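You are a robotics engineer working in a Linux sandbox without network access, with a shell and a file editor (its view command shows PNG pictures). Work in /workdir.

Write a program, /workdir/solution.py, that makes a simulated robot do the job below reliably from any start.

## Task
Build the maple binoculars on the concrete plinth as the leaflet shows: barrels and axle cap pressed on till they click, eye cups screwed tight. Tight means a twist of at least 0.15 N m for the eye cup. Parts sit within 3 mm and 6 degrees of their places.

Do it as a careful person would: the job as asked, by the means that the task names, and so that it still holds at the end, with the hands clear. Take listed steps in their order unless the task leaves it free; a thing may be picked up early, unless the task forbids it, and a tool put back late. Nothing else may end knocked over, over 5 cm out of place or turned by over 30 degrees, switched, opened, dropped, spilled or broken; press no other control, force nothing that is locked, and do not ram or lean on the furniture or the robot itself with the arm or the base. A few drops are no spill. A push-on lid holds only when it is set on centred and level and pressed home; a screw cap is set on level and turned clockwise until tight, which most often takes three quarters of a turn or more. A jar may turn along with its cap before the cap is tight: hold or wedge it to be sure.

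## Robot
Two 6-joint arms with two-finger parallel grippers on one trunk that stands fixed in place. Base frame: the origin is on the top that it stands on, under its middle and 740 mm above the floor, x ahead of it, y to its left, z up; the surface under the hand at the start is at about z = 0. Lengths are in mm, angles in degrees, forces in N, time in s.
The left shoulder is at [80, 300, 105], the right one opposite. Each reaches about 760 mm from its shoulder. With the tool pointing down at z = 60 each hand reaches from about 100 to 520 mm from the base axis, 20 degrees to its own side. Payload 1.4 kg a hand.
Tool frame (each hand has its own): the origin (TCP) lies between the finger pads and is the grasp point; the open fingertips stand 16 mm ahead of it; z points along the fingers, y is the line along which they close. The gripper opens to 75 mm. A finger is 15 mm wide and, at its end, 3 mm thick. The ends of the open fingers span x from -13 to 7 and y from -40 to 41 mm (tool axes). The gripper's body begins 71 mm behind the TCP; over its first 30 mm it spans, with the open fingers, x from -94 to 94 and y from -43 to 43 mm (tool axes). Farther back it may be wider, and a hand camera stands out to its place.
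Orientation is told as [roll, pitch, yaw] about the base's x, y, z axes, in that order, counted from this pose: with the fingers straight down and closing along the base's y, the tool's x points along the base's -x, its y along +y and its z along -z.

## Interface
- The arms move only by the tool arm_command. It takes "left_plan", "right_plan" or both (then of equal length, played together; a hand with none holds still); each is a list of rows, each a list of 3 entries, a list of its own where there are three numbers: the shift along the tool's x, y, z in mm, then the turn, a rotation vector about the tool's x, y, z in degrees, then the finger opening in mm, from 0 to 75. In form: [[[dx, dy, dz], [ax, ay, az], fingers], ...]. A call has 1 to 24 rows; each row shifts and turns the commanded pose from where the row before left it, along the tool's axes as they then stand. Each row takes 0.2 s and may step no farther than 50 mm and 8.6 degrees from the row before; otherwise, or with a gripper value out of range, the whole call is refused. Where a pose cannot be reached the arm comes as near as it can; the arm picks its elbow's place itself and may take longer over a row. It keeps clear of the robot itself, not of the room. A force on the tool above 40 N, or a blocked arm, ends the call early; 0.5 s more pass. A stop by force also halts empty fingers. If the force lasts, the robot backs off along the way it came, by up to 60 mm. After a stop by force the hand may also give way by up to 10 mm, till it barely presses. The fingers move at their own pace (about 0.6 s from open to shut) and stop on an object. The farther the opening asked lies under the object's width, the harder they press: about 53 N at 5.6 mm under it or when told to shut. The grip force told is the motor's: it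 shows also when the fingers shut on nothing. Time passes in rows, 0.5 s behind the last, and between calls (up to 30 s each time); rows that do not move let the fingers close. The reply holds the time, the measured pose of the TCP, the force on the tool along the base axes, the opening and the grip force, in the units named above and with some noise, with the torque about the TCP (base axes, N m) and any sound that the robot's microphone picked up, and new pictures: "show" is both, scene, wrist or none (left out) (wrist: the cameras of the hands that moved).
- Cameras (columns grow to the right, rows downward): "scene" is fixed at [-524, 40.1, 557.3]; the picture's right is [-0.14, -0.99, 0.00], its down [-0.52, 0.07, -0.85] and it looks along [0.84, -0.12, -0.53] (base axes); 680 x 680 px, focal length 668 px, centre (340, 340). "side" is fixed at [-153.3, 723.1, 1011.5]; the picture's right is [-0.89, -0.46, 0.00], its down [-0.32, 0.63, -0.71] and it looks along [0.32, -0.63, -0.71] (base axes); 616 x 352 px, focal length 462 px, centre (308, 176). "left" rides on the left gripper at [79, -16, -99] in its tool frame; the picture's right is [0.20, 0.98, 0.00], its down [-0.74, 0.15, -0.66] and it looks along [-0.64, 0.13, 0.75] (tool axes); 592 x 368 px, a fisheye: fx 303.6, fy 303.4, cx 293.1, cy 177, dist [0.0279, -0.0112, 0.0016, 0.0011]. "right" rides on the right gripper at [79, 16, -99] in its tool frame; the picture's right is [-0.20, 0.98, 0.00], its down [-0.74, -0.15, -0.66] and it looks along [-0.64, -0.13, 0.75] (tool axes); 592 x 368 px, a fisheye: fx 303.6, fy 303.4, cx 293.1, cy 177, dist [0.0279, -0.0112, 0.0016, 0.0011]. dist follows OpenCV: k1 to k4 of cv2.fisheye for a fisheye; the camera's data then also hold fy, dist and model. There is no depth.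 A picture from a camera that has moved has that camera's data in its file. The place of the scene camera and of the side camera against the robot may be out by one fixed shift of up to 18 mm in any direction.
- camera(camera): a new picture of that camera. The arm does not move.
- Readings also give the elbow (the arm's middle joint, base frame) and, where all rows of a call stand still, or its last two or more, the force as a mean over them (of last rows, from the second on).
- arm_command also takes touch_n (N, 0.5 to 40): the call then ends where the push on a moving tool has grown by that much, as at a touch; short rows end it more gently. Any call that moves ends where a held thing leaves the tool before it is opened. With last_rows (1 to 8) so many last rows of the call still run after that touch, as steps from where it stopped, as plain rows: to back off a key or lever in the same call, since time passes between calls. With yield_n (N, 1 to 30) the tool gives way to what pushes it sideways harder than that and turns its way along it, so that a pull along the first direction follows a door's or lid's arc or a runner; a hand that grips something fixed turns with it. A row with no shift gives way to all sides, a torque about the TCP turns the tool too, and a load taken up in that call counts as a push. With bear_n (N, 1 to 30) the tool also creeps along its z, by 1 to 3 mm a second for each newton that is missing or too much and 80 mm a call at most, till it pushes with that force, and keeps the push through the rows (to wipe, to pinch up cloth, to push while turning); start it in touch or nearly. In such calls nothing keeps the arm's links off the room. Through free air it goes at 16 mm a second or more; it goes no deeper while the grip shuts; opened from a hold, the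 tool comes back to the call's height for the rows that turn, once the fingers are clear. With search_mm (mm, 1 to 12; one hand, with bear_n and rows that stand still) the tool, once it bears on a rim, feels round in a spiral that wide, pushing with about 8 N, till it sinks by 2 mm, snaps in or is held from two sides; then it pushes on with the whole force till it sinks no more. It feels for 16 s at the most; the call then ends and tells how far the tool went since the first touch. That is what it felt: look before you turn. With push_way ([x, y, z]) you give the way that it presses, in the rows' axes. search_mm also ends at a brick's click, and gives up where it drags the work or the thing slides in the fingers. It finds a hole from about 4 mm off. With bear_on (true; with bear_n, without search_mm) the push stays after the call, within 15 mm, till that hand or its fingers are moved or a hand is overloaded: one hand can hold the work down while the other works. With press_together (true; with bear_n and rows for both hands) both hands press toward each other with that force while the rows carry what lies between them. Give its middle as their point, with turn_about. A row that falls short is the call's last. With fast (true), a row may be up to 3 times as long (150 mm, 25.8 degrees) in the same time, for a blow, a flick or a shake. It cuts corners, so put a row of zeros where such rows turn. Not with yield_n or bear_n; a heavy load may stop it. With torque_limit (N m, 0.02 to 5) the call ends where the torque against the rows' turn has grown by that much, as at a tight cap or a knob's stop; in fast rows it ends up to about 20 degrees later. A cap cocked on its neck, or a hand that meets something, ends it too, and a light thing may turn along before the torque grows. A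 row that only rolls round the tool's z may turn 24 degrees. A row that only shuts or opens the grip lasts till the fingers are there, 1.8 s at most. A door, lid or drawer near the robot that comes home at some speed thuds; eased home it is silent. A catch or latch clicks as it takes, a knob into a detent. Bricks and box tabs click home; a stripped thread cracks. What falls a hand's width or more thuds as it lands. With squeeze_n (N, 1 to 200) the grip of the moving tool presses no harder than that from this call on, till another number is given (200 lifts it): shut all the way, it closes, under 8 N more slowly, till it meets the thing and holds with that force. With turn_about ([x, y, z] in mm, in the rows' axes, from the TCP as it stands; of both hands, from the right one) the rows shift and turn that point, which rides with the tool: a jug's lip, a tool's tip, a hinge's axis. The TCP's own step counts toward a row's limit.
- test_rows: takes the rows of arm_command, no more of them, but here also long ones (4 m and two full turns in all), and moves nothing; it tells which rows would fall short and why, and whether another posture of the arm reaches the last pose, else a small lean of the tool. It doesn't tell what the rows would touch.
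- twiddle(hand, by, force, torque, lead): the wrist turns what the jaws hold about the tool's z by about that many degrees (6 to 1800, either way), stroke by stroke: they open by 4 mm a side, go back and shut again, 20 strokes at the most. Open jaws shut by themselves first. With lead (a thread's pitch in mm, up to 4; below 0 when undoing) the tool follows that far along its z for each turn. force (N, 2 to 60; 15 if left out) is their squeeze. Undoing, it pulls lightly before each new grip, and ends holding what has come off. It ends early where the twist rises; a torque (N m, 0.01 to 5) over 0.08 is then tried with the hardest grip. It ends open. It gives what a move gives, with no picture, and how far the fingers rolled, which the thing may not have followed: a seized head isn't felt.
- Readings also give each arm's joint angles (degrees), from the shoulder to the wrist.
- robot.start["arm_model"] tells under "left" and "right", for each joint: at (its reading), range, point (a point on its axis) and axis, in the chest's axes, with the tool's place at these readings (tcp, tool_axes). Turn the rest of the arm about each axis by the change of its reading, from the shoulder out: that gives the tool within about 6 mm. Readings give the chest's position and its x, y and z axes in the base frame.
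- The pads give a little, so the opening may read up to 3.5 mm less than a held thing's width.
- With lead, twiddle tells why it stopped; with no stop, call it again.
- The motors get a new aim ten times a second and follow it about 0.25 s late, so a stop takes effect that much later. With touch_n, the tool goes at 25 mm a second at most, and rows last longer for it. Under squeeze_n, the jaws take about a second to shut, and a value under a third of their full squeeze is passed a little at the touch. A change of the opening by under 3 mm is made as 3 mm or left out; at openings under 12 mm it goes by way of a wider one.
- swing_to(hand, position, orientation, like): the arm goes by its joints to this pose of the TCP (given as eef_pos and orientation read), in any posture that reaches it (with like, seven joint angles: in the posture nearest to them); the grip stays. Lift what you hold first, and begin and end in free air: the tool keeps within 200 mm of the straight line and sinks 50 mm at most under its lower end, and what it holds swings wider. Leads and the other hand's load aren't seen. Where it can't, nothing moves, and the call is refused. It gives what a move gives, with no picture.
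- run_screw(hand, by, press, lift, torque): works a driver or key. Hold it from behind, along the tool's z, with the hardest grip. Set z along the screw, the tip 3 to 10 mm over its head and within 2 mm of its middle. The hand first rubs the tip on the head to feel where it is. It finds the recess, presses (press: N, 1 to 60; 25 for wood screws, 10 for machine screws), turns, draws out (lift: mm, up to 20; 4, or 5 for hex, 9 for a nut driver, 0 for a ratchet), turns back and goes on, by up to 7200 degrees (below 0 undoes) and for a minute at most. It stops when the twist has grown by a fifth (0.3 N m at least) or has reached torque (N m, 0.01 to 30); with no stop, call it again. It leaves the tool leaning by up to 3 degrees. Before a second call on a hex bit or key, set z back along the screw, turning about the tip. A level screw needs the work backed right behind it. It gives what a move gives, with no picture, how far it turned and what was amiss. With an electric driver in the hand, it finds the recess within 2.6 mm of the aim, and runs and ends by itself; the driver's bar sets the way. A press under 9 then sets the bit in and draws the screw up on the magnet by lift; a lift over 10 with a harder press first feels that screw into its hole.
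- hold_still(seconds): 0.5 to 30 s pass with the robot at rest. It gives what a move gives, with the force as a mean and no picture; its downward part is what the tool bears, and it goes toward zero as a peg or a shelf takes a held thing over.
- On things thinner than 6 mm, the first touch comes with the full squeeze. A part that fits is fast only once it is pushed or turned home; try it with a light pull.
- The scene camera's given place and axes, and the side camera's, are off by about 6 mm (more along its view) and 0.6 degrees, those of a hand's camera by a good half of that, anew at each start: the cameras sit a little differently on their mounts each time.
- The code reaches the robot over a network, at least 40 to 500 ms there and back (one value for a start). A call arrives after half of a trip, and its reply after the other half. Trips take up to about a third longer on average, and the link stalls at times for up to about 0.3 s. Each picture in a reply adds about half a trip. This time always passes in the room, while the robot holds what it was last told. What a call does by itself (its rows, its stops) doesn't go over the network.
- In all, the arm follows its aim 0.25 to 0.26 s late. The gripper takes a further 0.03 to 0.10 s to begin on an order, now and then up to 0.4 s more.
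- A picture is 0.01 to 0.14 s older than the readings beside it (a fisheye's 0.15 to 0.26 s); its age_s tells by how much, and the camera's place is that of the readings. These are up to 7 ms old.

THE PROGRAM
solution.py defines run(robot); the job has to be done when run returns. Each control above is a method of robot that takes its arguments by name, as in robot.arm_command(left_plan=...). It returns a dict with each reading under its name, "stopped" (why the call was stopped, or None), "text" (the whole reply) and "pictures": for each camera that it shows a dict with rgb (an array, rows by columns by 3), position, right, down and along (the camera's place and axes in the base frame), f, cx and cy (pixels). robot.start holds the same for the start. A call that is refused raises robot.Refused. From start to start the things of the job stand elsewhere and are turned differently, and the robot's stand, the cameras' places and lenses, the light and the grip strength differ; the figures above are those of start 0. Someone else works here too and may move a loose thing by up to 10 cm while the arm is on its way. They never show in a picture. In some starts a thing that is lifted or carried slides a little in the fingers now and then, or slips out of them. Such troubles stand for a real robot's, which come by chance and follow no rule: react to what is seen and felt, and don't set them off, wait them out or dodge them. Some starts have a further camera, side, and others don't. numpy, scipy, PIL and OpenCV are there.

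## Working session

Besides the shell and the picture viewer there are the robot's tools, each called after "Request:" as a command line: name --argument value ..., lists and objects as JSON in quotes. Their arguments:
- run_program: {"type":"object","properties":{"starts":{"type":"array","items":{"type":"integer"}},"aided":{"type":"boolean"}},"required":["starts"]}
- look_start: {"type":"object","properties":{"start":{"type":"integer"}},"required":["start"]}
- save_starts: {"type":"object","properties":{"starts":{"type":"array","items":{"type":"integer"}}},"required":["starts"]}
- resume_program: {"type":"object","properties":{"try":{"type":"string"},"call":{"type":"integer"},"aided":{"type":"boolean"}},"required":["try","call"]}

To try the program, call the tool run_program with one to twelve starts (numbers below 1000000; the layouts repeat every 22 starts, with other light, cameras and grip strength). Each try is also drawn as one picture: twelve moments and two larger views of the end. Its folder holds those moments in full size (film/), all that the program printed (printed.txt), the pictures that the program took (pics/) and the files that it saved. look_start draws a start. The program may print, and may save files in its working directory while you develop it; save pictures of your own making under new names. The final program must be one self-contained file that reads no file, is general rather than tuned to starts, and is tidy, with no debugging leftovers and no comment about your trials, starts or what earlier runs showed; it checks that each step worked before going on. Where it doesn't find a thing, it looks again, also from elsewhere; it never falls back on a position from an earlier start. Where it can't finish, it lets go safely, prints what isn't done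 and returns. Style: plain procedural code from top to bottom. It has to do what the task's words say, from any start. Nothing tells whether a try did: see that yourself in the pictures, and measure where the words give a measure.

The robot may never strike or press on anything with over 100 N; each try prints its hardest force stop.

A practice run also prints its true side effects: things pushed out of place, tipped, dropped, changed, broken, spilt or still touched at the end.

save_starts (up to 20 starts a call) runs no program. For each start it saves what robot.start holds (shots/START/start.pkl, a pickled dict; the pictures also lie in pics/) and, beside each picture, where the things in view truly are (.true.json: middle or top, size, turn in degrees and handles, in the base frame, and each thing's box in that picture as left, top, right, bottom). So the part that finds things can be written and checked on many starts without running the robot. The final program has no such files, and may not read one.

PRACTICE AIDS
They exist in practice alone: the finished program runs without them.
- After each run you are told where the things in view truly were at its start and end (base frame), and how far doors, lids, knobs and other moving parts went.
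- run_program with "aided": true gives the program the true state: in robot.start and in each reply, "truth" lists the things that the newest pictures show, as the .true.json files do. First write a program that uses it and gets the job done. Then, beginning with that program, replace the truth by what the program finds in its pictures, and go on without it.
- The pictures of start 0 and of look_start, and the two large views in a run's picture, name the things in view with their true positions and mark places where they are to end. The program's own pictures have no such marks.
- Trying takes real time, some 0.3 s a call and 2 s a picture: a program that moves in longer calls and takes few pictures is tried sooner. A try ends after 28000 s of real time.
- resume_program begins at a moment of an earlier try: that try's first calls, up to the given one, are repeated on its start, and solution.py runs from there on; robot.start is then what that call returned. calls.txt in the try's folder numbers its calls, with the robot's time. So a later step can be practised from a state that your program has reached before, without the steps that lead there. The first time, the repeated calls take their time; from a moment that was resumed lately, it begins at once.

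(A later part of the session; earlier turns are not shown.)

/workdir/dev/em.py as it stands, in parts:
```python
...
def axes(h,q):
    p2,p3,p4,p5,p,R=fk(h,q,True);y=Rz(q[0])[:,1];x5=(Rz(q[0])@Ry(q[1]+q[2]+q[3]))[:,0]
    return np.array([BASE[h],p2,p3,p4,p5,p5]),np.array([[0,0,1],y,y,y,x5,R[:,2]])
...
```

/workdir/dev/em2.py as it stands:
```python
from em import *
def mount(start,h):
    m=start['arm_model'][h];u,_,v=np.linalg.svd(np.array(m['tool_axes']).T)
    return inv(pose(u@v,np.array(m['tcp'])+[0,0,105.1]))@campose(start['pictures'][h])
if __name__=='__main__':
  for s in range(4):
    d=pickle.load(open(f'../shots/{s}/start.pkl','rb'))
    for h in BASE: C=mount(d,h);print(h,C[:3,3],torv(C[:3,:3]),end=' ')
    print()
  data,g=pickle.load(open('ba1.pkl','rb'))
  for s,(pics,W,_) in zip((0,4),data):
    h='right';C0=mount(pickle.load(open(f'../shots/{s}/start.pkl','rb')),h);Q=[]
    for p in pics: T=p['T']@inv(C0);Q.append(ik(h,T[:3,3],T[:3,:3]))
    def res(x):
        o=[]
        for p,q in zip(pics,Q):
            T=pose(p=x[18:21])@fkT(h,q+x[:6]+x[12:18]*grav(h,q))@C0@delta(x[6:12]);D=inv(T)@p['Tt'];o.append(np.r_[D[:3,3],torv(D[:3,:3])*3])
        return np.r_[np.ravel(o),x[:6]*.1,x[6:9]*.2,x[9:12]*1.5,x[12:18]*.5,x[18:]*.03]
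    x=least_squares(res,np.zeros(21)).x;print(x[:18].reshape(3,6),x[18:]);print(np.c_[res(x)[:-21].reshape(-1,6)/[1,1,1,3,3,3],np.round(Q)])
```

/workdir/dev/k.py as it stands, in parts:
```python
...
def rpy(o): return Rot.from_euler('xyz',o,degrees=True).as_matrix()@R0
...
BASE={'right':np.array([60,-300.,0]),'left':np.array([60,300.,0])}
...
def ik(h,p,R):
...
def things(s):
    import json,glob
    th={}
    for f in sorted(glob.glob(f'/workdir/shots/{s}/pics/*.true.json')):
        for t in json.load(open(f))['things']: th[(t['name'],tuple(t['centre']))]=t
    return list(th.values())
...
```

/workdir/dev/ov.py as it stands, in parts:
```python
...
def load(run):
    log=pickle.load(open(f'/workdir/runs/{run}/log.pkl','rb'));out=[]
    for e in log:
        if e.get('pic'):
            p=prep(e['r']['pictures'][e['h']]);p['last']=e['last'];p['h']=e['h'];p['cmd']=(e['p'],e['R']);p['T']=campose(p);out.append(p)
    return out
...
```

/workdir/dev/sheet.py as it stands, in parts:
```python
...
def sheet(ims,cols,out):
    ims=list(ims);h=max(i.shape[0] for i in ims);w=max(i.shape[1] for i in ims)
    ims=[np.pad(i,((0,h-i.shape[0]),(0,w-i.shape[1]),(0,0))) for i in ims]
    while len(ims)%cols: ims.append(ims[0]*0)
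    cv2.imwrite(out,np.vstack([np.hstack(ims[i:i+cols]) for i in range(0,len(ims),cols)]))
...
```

View /workdir/v/a.png

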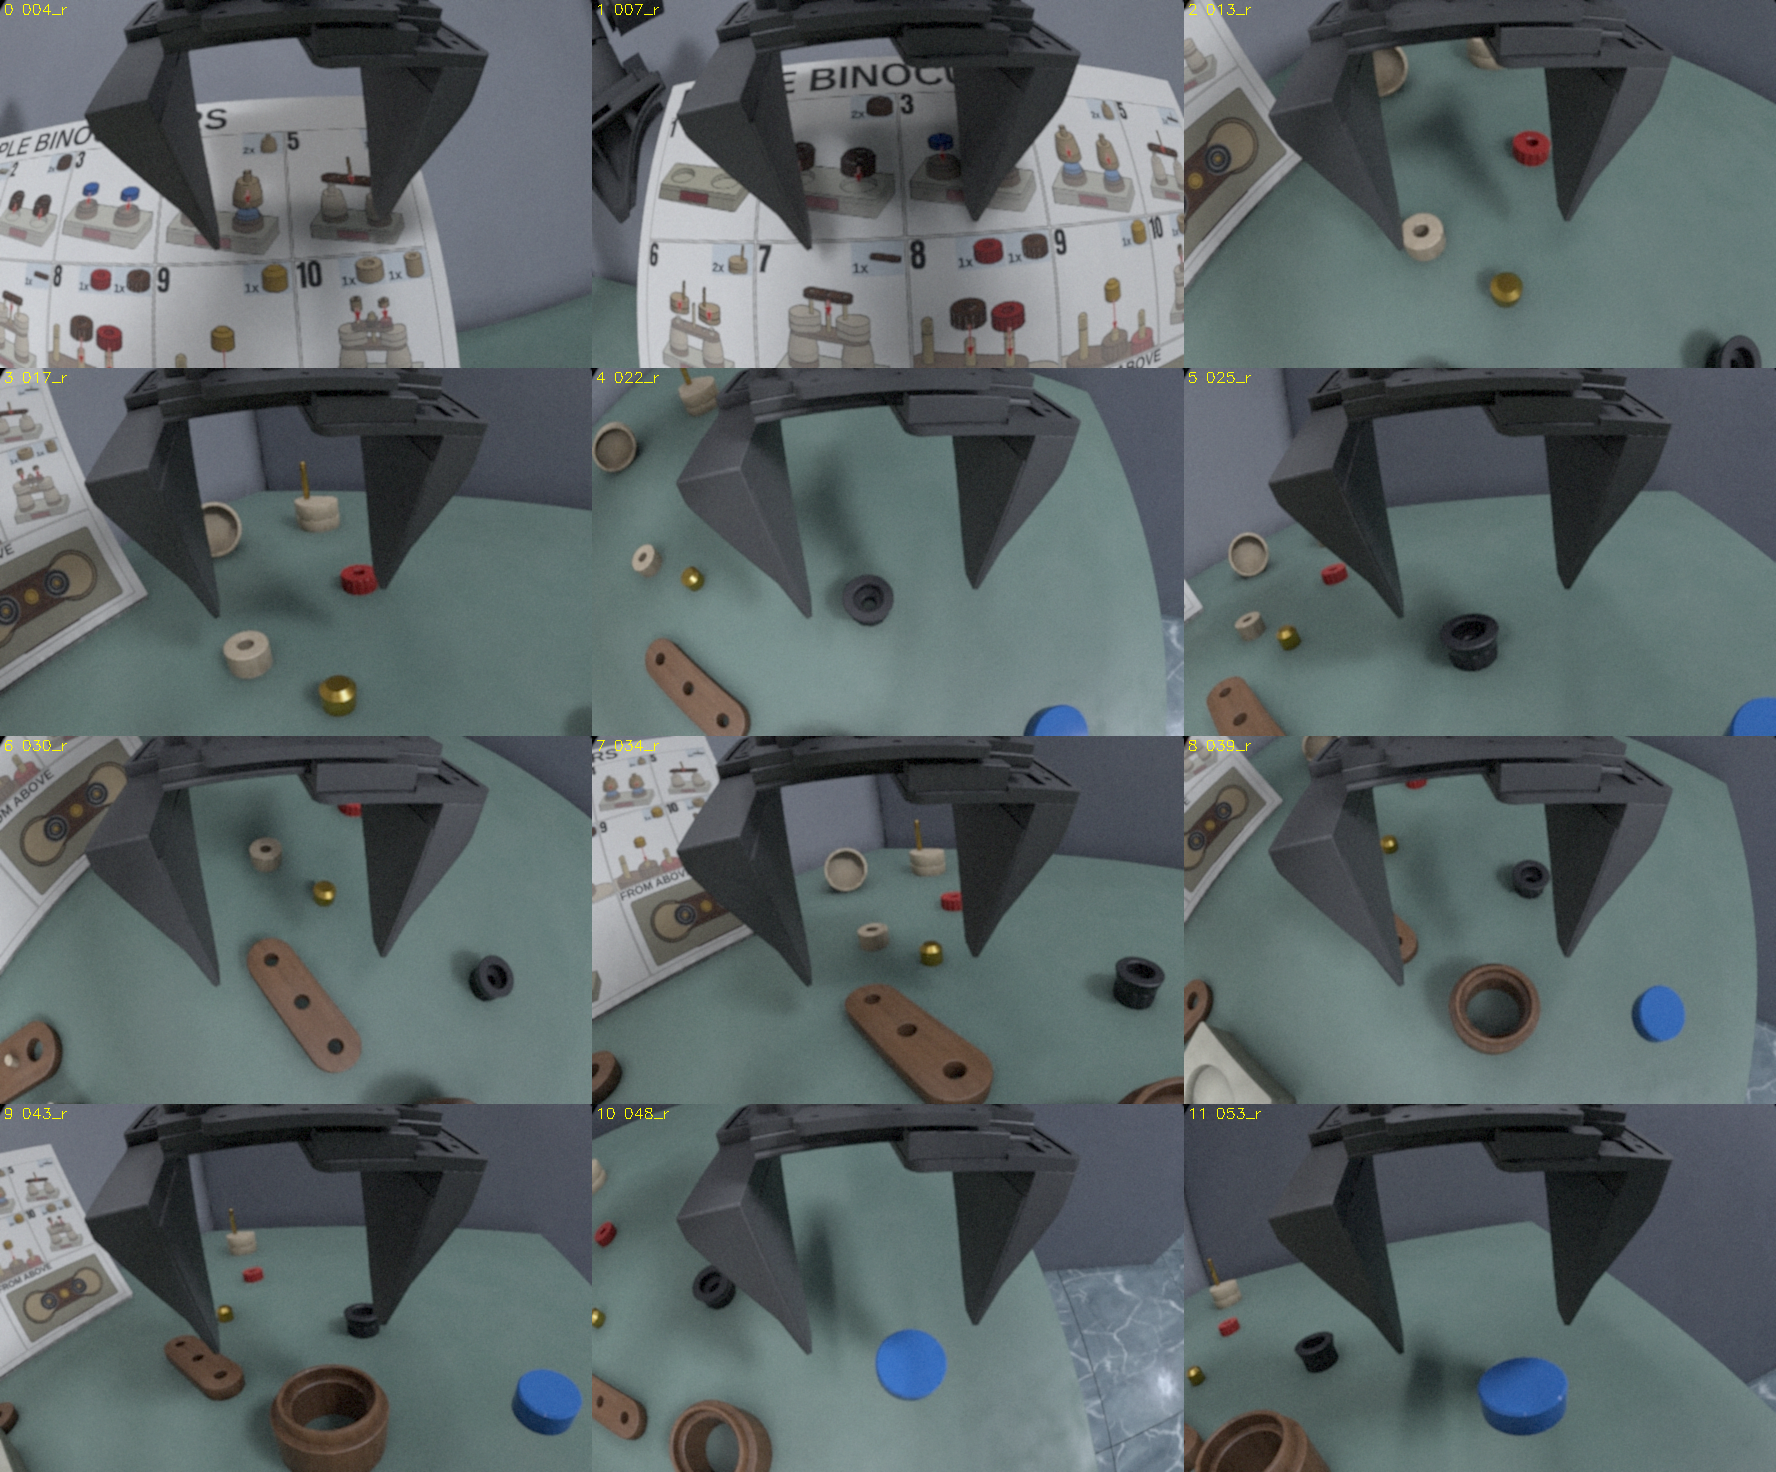

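View /workdir/v/b.png

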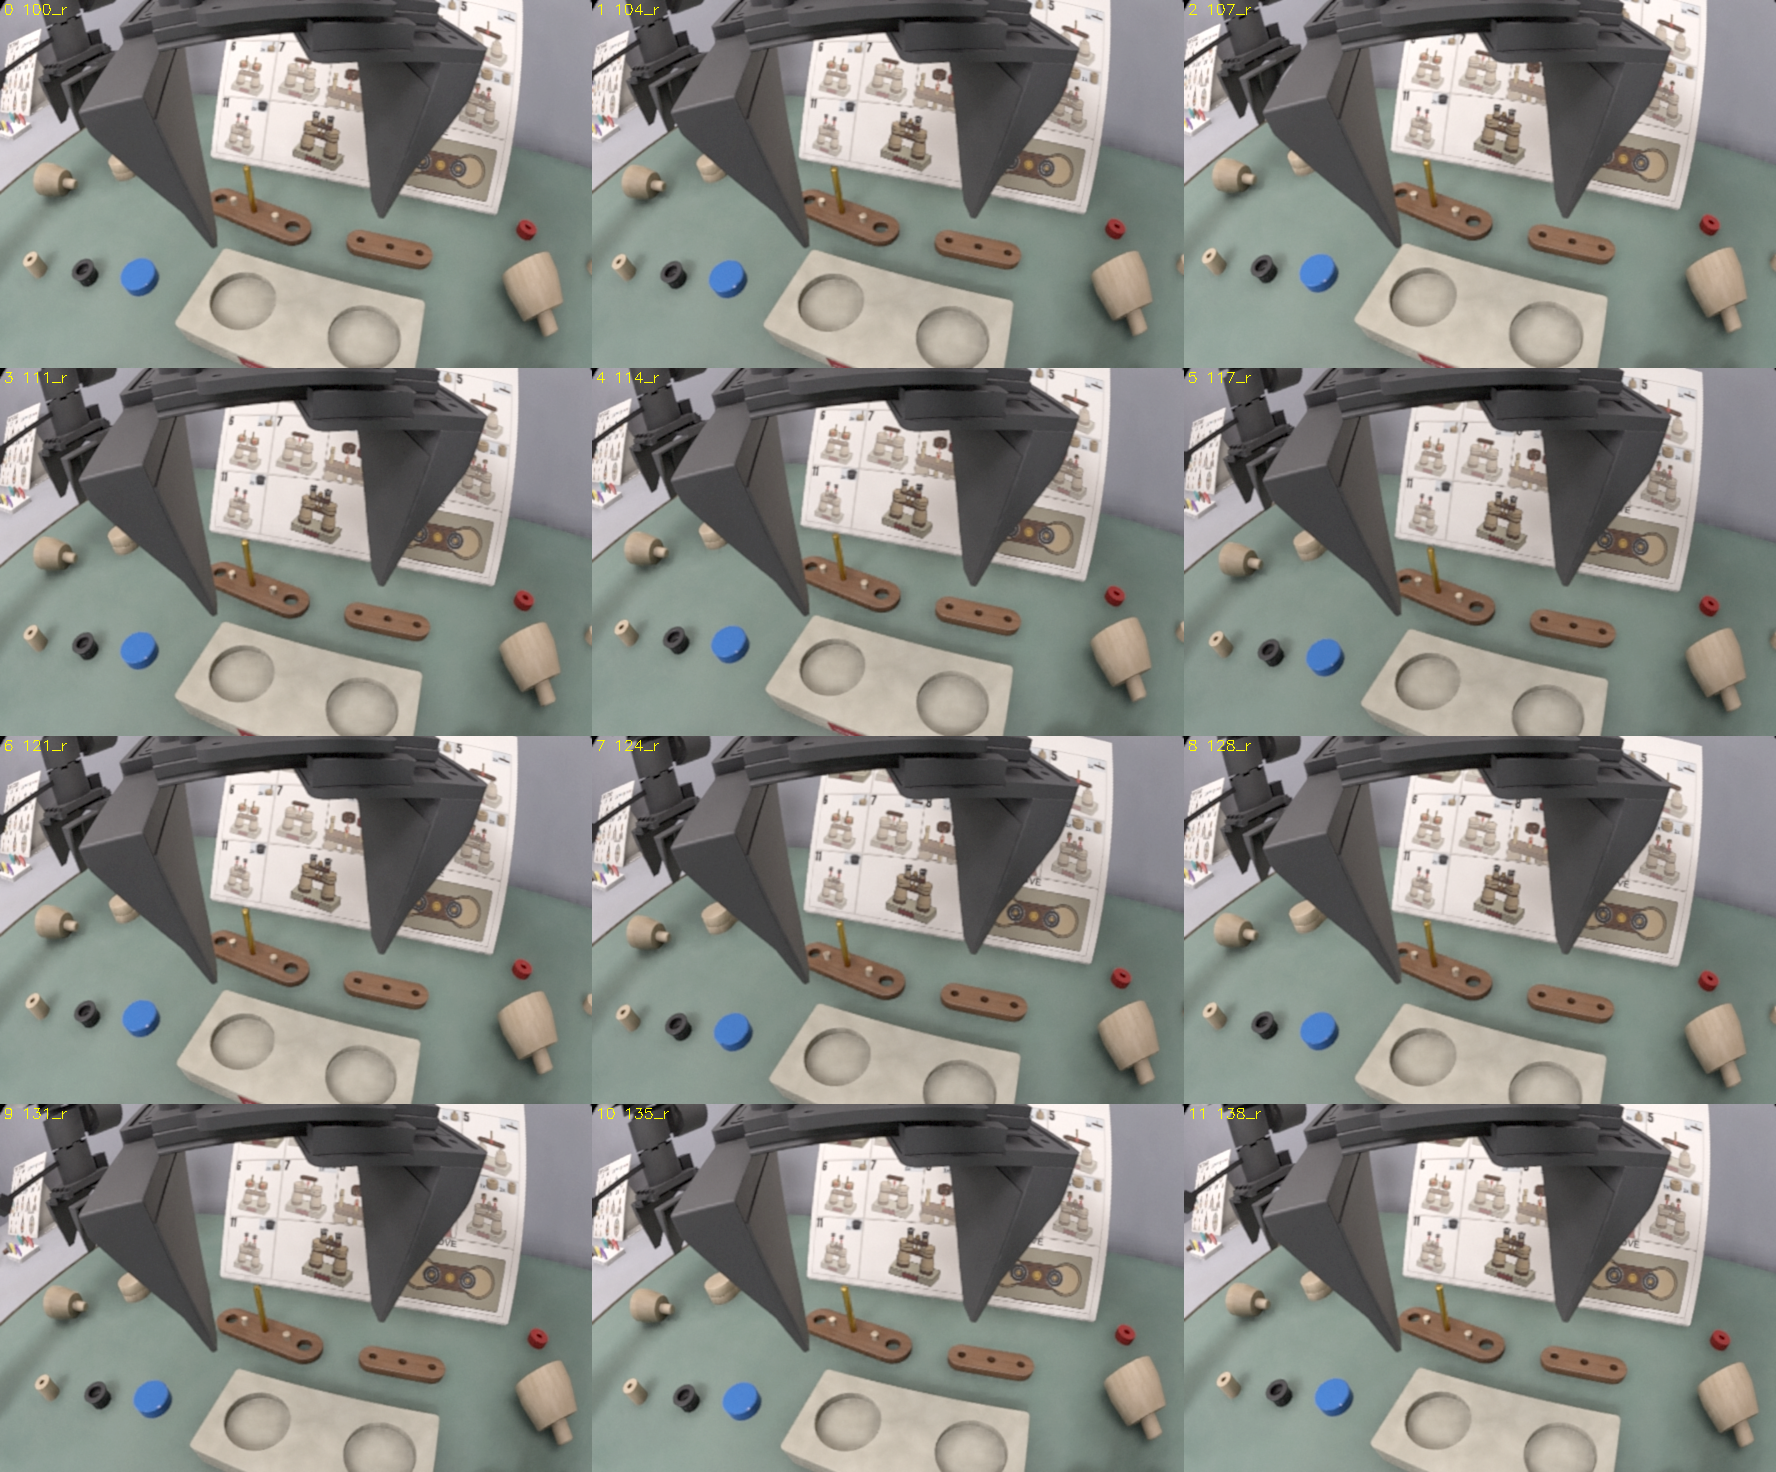

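```bash
cd /workdir; df -h . | tail -1; du -sh runs/008_start9; ls runs/008_start9 | head; ls runs/008_start9/pics | head -8; cat > /tmp/a.py <<'E'
import sys;sys.path.insert(0,'/workdir/dev')
from em import *
for s in range(22):
    o=[]
    for t in things(s):
        c=np.array(t['centre'][:2]);d=min(np.linalg.norm(c-BASE[h][:2]) for h in BASE)
        if d>600 or d<135 or np.linalg.norm(c)<135: o.append('%s %d (%d,%d)'%(t['name'].split()[-1],d,*c))
        if 'plinth' in t['name']: pl=(c,t['yaw'],[int(np.linalg.norm(c-BASE[h][:2])) for h in BASE])
    print(s,pl,o)
X=[];Y=[]
for run in('008_start9','009_start9','010_start9'):
    log=pickle.load(open(f'/workdir/runs/{run}/log.pkl','rb'))
    for e in log:
        if e.get('pic'): continue
        h=e['h'];r=e['r'];p=np.array(r[h+'_eef_pos']);q=ik(h,p,rpy(r[h+'_orientation']));qc=ik(h,e['p'],e['R'])
        P,A=axes(h,q);tau=(np.cross(A,p-P)@r[h+'_force'])/1000+A@r[h+'_wrist_torque']
        X.append(qc-q);Y.append(tau)
X=np.array(X);Y=np.array(Y)
for j in range(6):
    c=np.polyfit(X[:,j],Y[:,j],1);print(j,'Nm/deg %.3f off %.3f'%tuple(c),'res %.3f'%np.std(Y[:,j]-np.polyval(c,X[:,j])),'Nm/rad %.1f'%(c[0]*57.3))
E
python3 /tmp/a.py; cat solution.py
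```

```text
/dev/vda        252G  2.0G   80G   3% /
52M	runs/008_start9
calls.txt
film
film.png
log.pkl
out.pkl
pics
printed.txt
solution.py
000_left.json
000_left.png
000_right.json
000_right.png
000_scene.json
000_scene.png
000_side.json
000_side.png
0 (array([227., -72.]), 133.0, [282, 407]) ['housing 659 (718,-339)', 'eyepiece 220 (94,-82)', 'barrel 648 (703,-218)']
1 (array([ 375., -214.]), -47.0, [326, 602]) ['lens 611 (656,-438)']
2 (array([ 259., -258.]), 140.0, [203, 592]) ['lens 673 (699,-513)', 'eyepiece 697 (757,-323)']
3 (array([ 358., -205.]), 122.0, [312, 586]) ['housing 665 (725,-298)']
4 (array([ 376., -221.]), -45.0, [325, 609]) ['yoke 719 (759,-472)', 'lens 126 (151,-212)', 'lens 700 (760,-277)', 'cup 297 (110,-7)']
5 (array([ 359., -176.]), -121.0, [323, 562]) []
6 (array([ 372., -174.]), -44.0, [336, 567]) ['housing 210 (84,91)', 'lens 605 (652,-428)', 'housing 699 (742,-455)', 'barrel 284 (127,-23)', 'barrel 113 (165,-257)']
7 (array([386., 168.]), -8.0, [570, 351]) ['hood 282 (114,-23)']
8 (array([ 338., -200.]), -107.0, [295, 572]) []
9 (array([ 298., -125.]), -88.0, [295, 487]) ['hood 294 (131,-14)', 'lens 127 (186,-282)']
10 (array([ 317., -218.]), -94.0, [269, 578]) ['housing 255 (100,-48)', 'barrel 118 (170,-256)']
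11 (array([ 363., -217.]), -43.0, [314, 599]) ['ring 283 (106,-20)']
12 (array([ 365., -215.]), -45.0, [316, 598]) ['lens 253 (86,-48)', 'hood 678 (717,-470)']
13 (array([ 319., -222.]), 85.0, [270, 582]) ['hood 263 (111,-41)', 'housing 602 (661,-258)']
14 (array([ 375., -205.]), -40.0, [329, 595]) ['housing 606 (605,-565)', 'eyepiece 616 (672,-374)']
15 (array([ 265., -117.]), -44.0, [274, 464]) ['housing 188 (75,-112)', 'hood 114 (153,-234)']
16 (array([ 218., -153.]), -23.0, [215, 479]) []
17 (array([ 388., -239.]), -48.0, [333, 630]) ['cup 184 (54,-116)']
18 (array([257., -93.]), 28.0, [285, 439]) ['barrel 125 (178,-258)']
19 (array([ 413., -288.]), -45.0, [353, 685]) ['lens 230 (66,70)', 'housing 639 (689,-413)', 'ring 650 (710,-308)']
20 (array([ 365., -215.]), -45.0, [316, 598]) ['yoke 658 (684,-511)', 'hood 608 (668,-297)']
21 (array([ 374., -213.]), -44.0, [325, 601]) ['lens 608 (668,-331)']
0 Nm/deg -0.554 off 0.039 res 0.256 Nm/rad -31.7
1 Nm/deg -0.336 off 0.225 res 0.669 Nm/rad -19.3
2 Nm/deg -1.100 off -0.173 res 0.676 Nm/rad -63.0
3 Nm/deg 0.198 off 0.120 res 0.717 Nm/rad 11.4
4 Nm/deg 0.057 off -0.007 res 0.172 Nm/rad 3.3
5 Nm/deg -0.139 off 0.026 res 0.113 Nm/rad -8.0
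import sys;sys.path.insert(0,'/workdir/dev')
from k import *
def run(robot):
    log=[];A=Arm(robot,'right',log);B=Arm(robot,'left',log);A.v=B.v=False
    B.joint([260,230,160],tool(-20,10));B.joint([250,110,165],tool(-45,5),still=2)
    A.line(A.p+[0,0,25]);A.joint([200,-250,190],tool(20,20))
    best=None
    for az in range(50,100,5):
      for el in range(-10,30,5):
        m,p,R=lookat('right',np.array([250,110,195.]),Rz(az)@Ry(el)@[1,0,0],260)
        if m>3 and np.hypot(p[0]-60,p[1]+300)>110:
            c=abs(el)+.1*abs(az-70)
            if best is None or c<best[0]: best=(c,p,R,az)
    A.joint(best[1],best[2],still=3);az=best[3]
    for yaw,g in((az-90,0),(az-90,75),(az-180,0),(az-180,40)):
        B.joint([250,110,160],tool(yaw,0),g=g,still=3);A.r=B.r;A.pic();log[-1]['other']=B.r
    pickle.dump(log,open('log.pkl','wb'))
```

```bash
cd /workdir; cat > /tmp/b.py <<'E'
import sys,json;sys.path.insert(0,'/workdir/dev')
from em2 import *
np.set_printoptions(precision=2)
from collections import defaultdict
D=defaultdict(list);ims=[]
for s in range(22):
    d=pickle.load(open(f'shots/{s}/start.pkl','rb'))
    for h in('left','right','scene','side'):
        p=d['pictures'][h];L=np.log(cv2.GaussianBlur(p['rgb'].astype(np.float32),(0,0),1)+6);u=L[...,0]-L[...,1];v=L[...,2]-L[...,1]
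        g=(u<-.08)&(v<.12)&(v>-.3)&(L[...,1]>3.6)
        if g.mean()<.03: print(s,h,'little green');continue
        u0,v0,l0=np.median(u[g]),np.median(v[g]),np.median(L[...,1][g]);D['table '+h].append([u0,v0,l0,*np.percentile(u[g]-u0,[1,99])])
        if h in('scene','side'):continue
        for t in json.load(open(f'shots/{s}/pics/000_{h}.true.json'))['things']:
            if 'box' not in t: continue
            a,b,c,e=[int(x) for x in t['box']]
            if min(a,b)<0 or e>290 or c>591 or (e>118 and c>100 and a<520): continue
            m=np.zeros_like(g);m[b:e,a:c]=1;m&=np.hypot(u-u0,v-v0)>.15;m=cv2.erode(m.astype(np.uint8),np.ones((3,3)))>0
            if m.sum()>20: D[t['name']].append([np.median(u[m])-u0,np.median(v[m])-v0,np.median(L[...,1][m])-l0])
    ims.append(cv2.resize(d['pictures']['side']['rgb'][...,::-1],None,fx=.75,fy=.75))
for k,x in D.items(): x=np.array(x);print(k,len(x),'med',np.median(x,0),'min',x.min(0),'max',x.max(0))
sheet(ims,4,'v/a.png')
E
python3 /tmp/b.py
```

```text
table left 22 med [-0.14 -0.1   4.53 -0.04  0.04] min [-0.18 -0.18  4.33 -0.05  0.02] max [-0.1  -0.05  4.89 -0.03  0.09]
maple barrel 2 med [ 0.3  -0.11  0.25] min [ 0.28 -0.13  0.08] max [ 0.33 -0.09  0.42]
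table right 22 med [-0.16 -0.09  4.62 -0.03  0.06] min [-0.23 -0.16  4.41 -0.06  0.01] max [-0.09 -0.02  4.84 -0.02  0.14]
table scene 22 med [-0.15 -0.09  4.76 -0.03  0.06] min [-0.22 -0.19  4.55 -0.06  0.02] max [-0.1  -0.04  5.12 -0.02  0.13]
table side 22 med [-0.13 -0.09  4.58 -0.05  0.04] min [-0.17 -0.19  4.47 -0.08  0.02] max [-0.1  -0.02  4.81 -0.03  0.08]
eye cup 3 med [ 0.21  0.09 -0.66] min [ 0.2  -0.02 -0.66] max [ 0.26  0.1  -0.6 ]
prism housing 1 med [ 0.3  -0.13  0.24] min [ 0.3  -0.13  0.24] max [ 0.3  -0.13  0.24]
long eyepiece 6 med [ 0.3  -0.14  0.  ] min [ 0.28 -0.16 -0.13] max [ 0.31 -0.11  0.36]
short eyepiece 6 med [ 0.3  -0.12  0.1 ] min [ 0.27 -0.13 -0.09] max [ 0.32 -0.1   0.33]
objective lens 5 med [-0.5   0.7  -0.13] min [-0.54  0.51 -0.17] max [-0.19  0.73 -0.01]
axle bridge 1 med [ 0.51 -0.23 -0.5 ] min [ 0.51 -0.23 -0.5 ] max [ 0.51 -0.23 -0.5 ]
lens hood 6 med [ 0.5  -0.21 -0.97] min [ 0.47 -0.24 -1.16] max [ 0.52 -0.17 -0.83]
dioptre ring 3 med [ 1.34  0.03 -1.02] min [ 0.84  0.01 -1.02] max [ 1.41  0.04 -0.75]
eyepiece yoke 2 med [ 0.52 -0.19 -0.31] min [ 0.5  -0.21 -0.4 ] max [ 0.53 -0.18 -0.23]
focus ring 4 med [ 0.49 -0.18 -0.4 ] min [ 0.46 -0.21 -0.63] max [ 0.52 -0.13 -0.2 ]
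```

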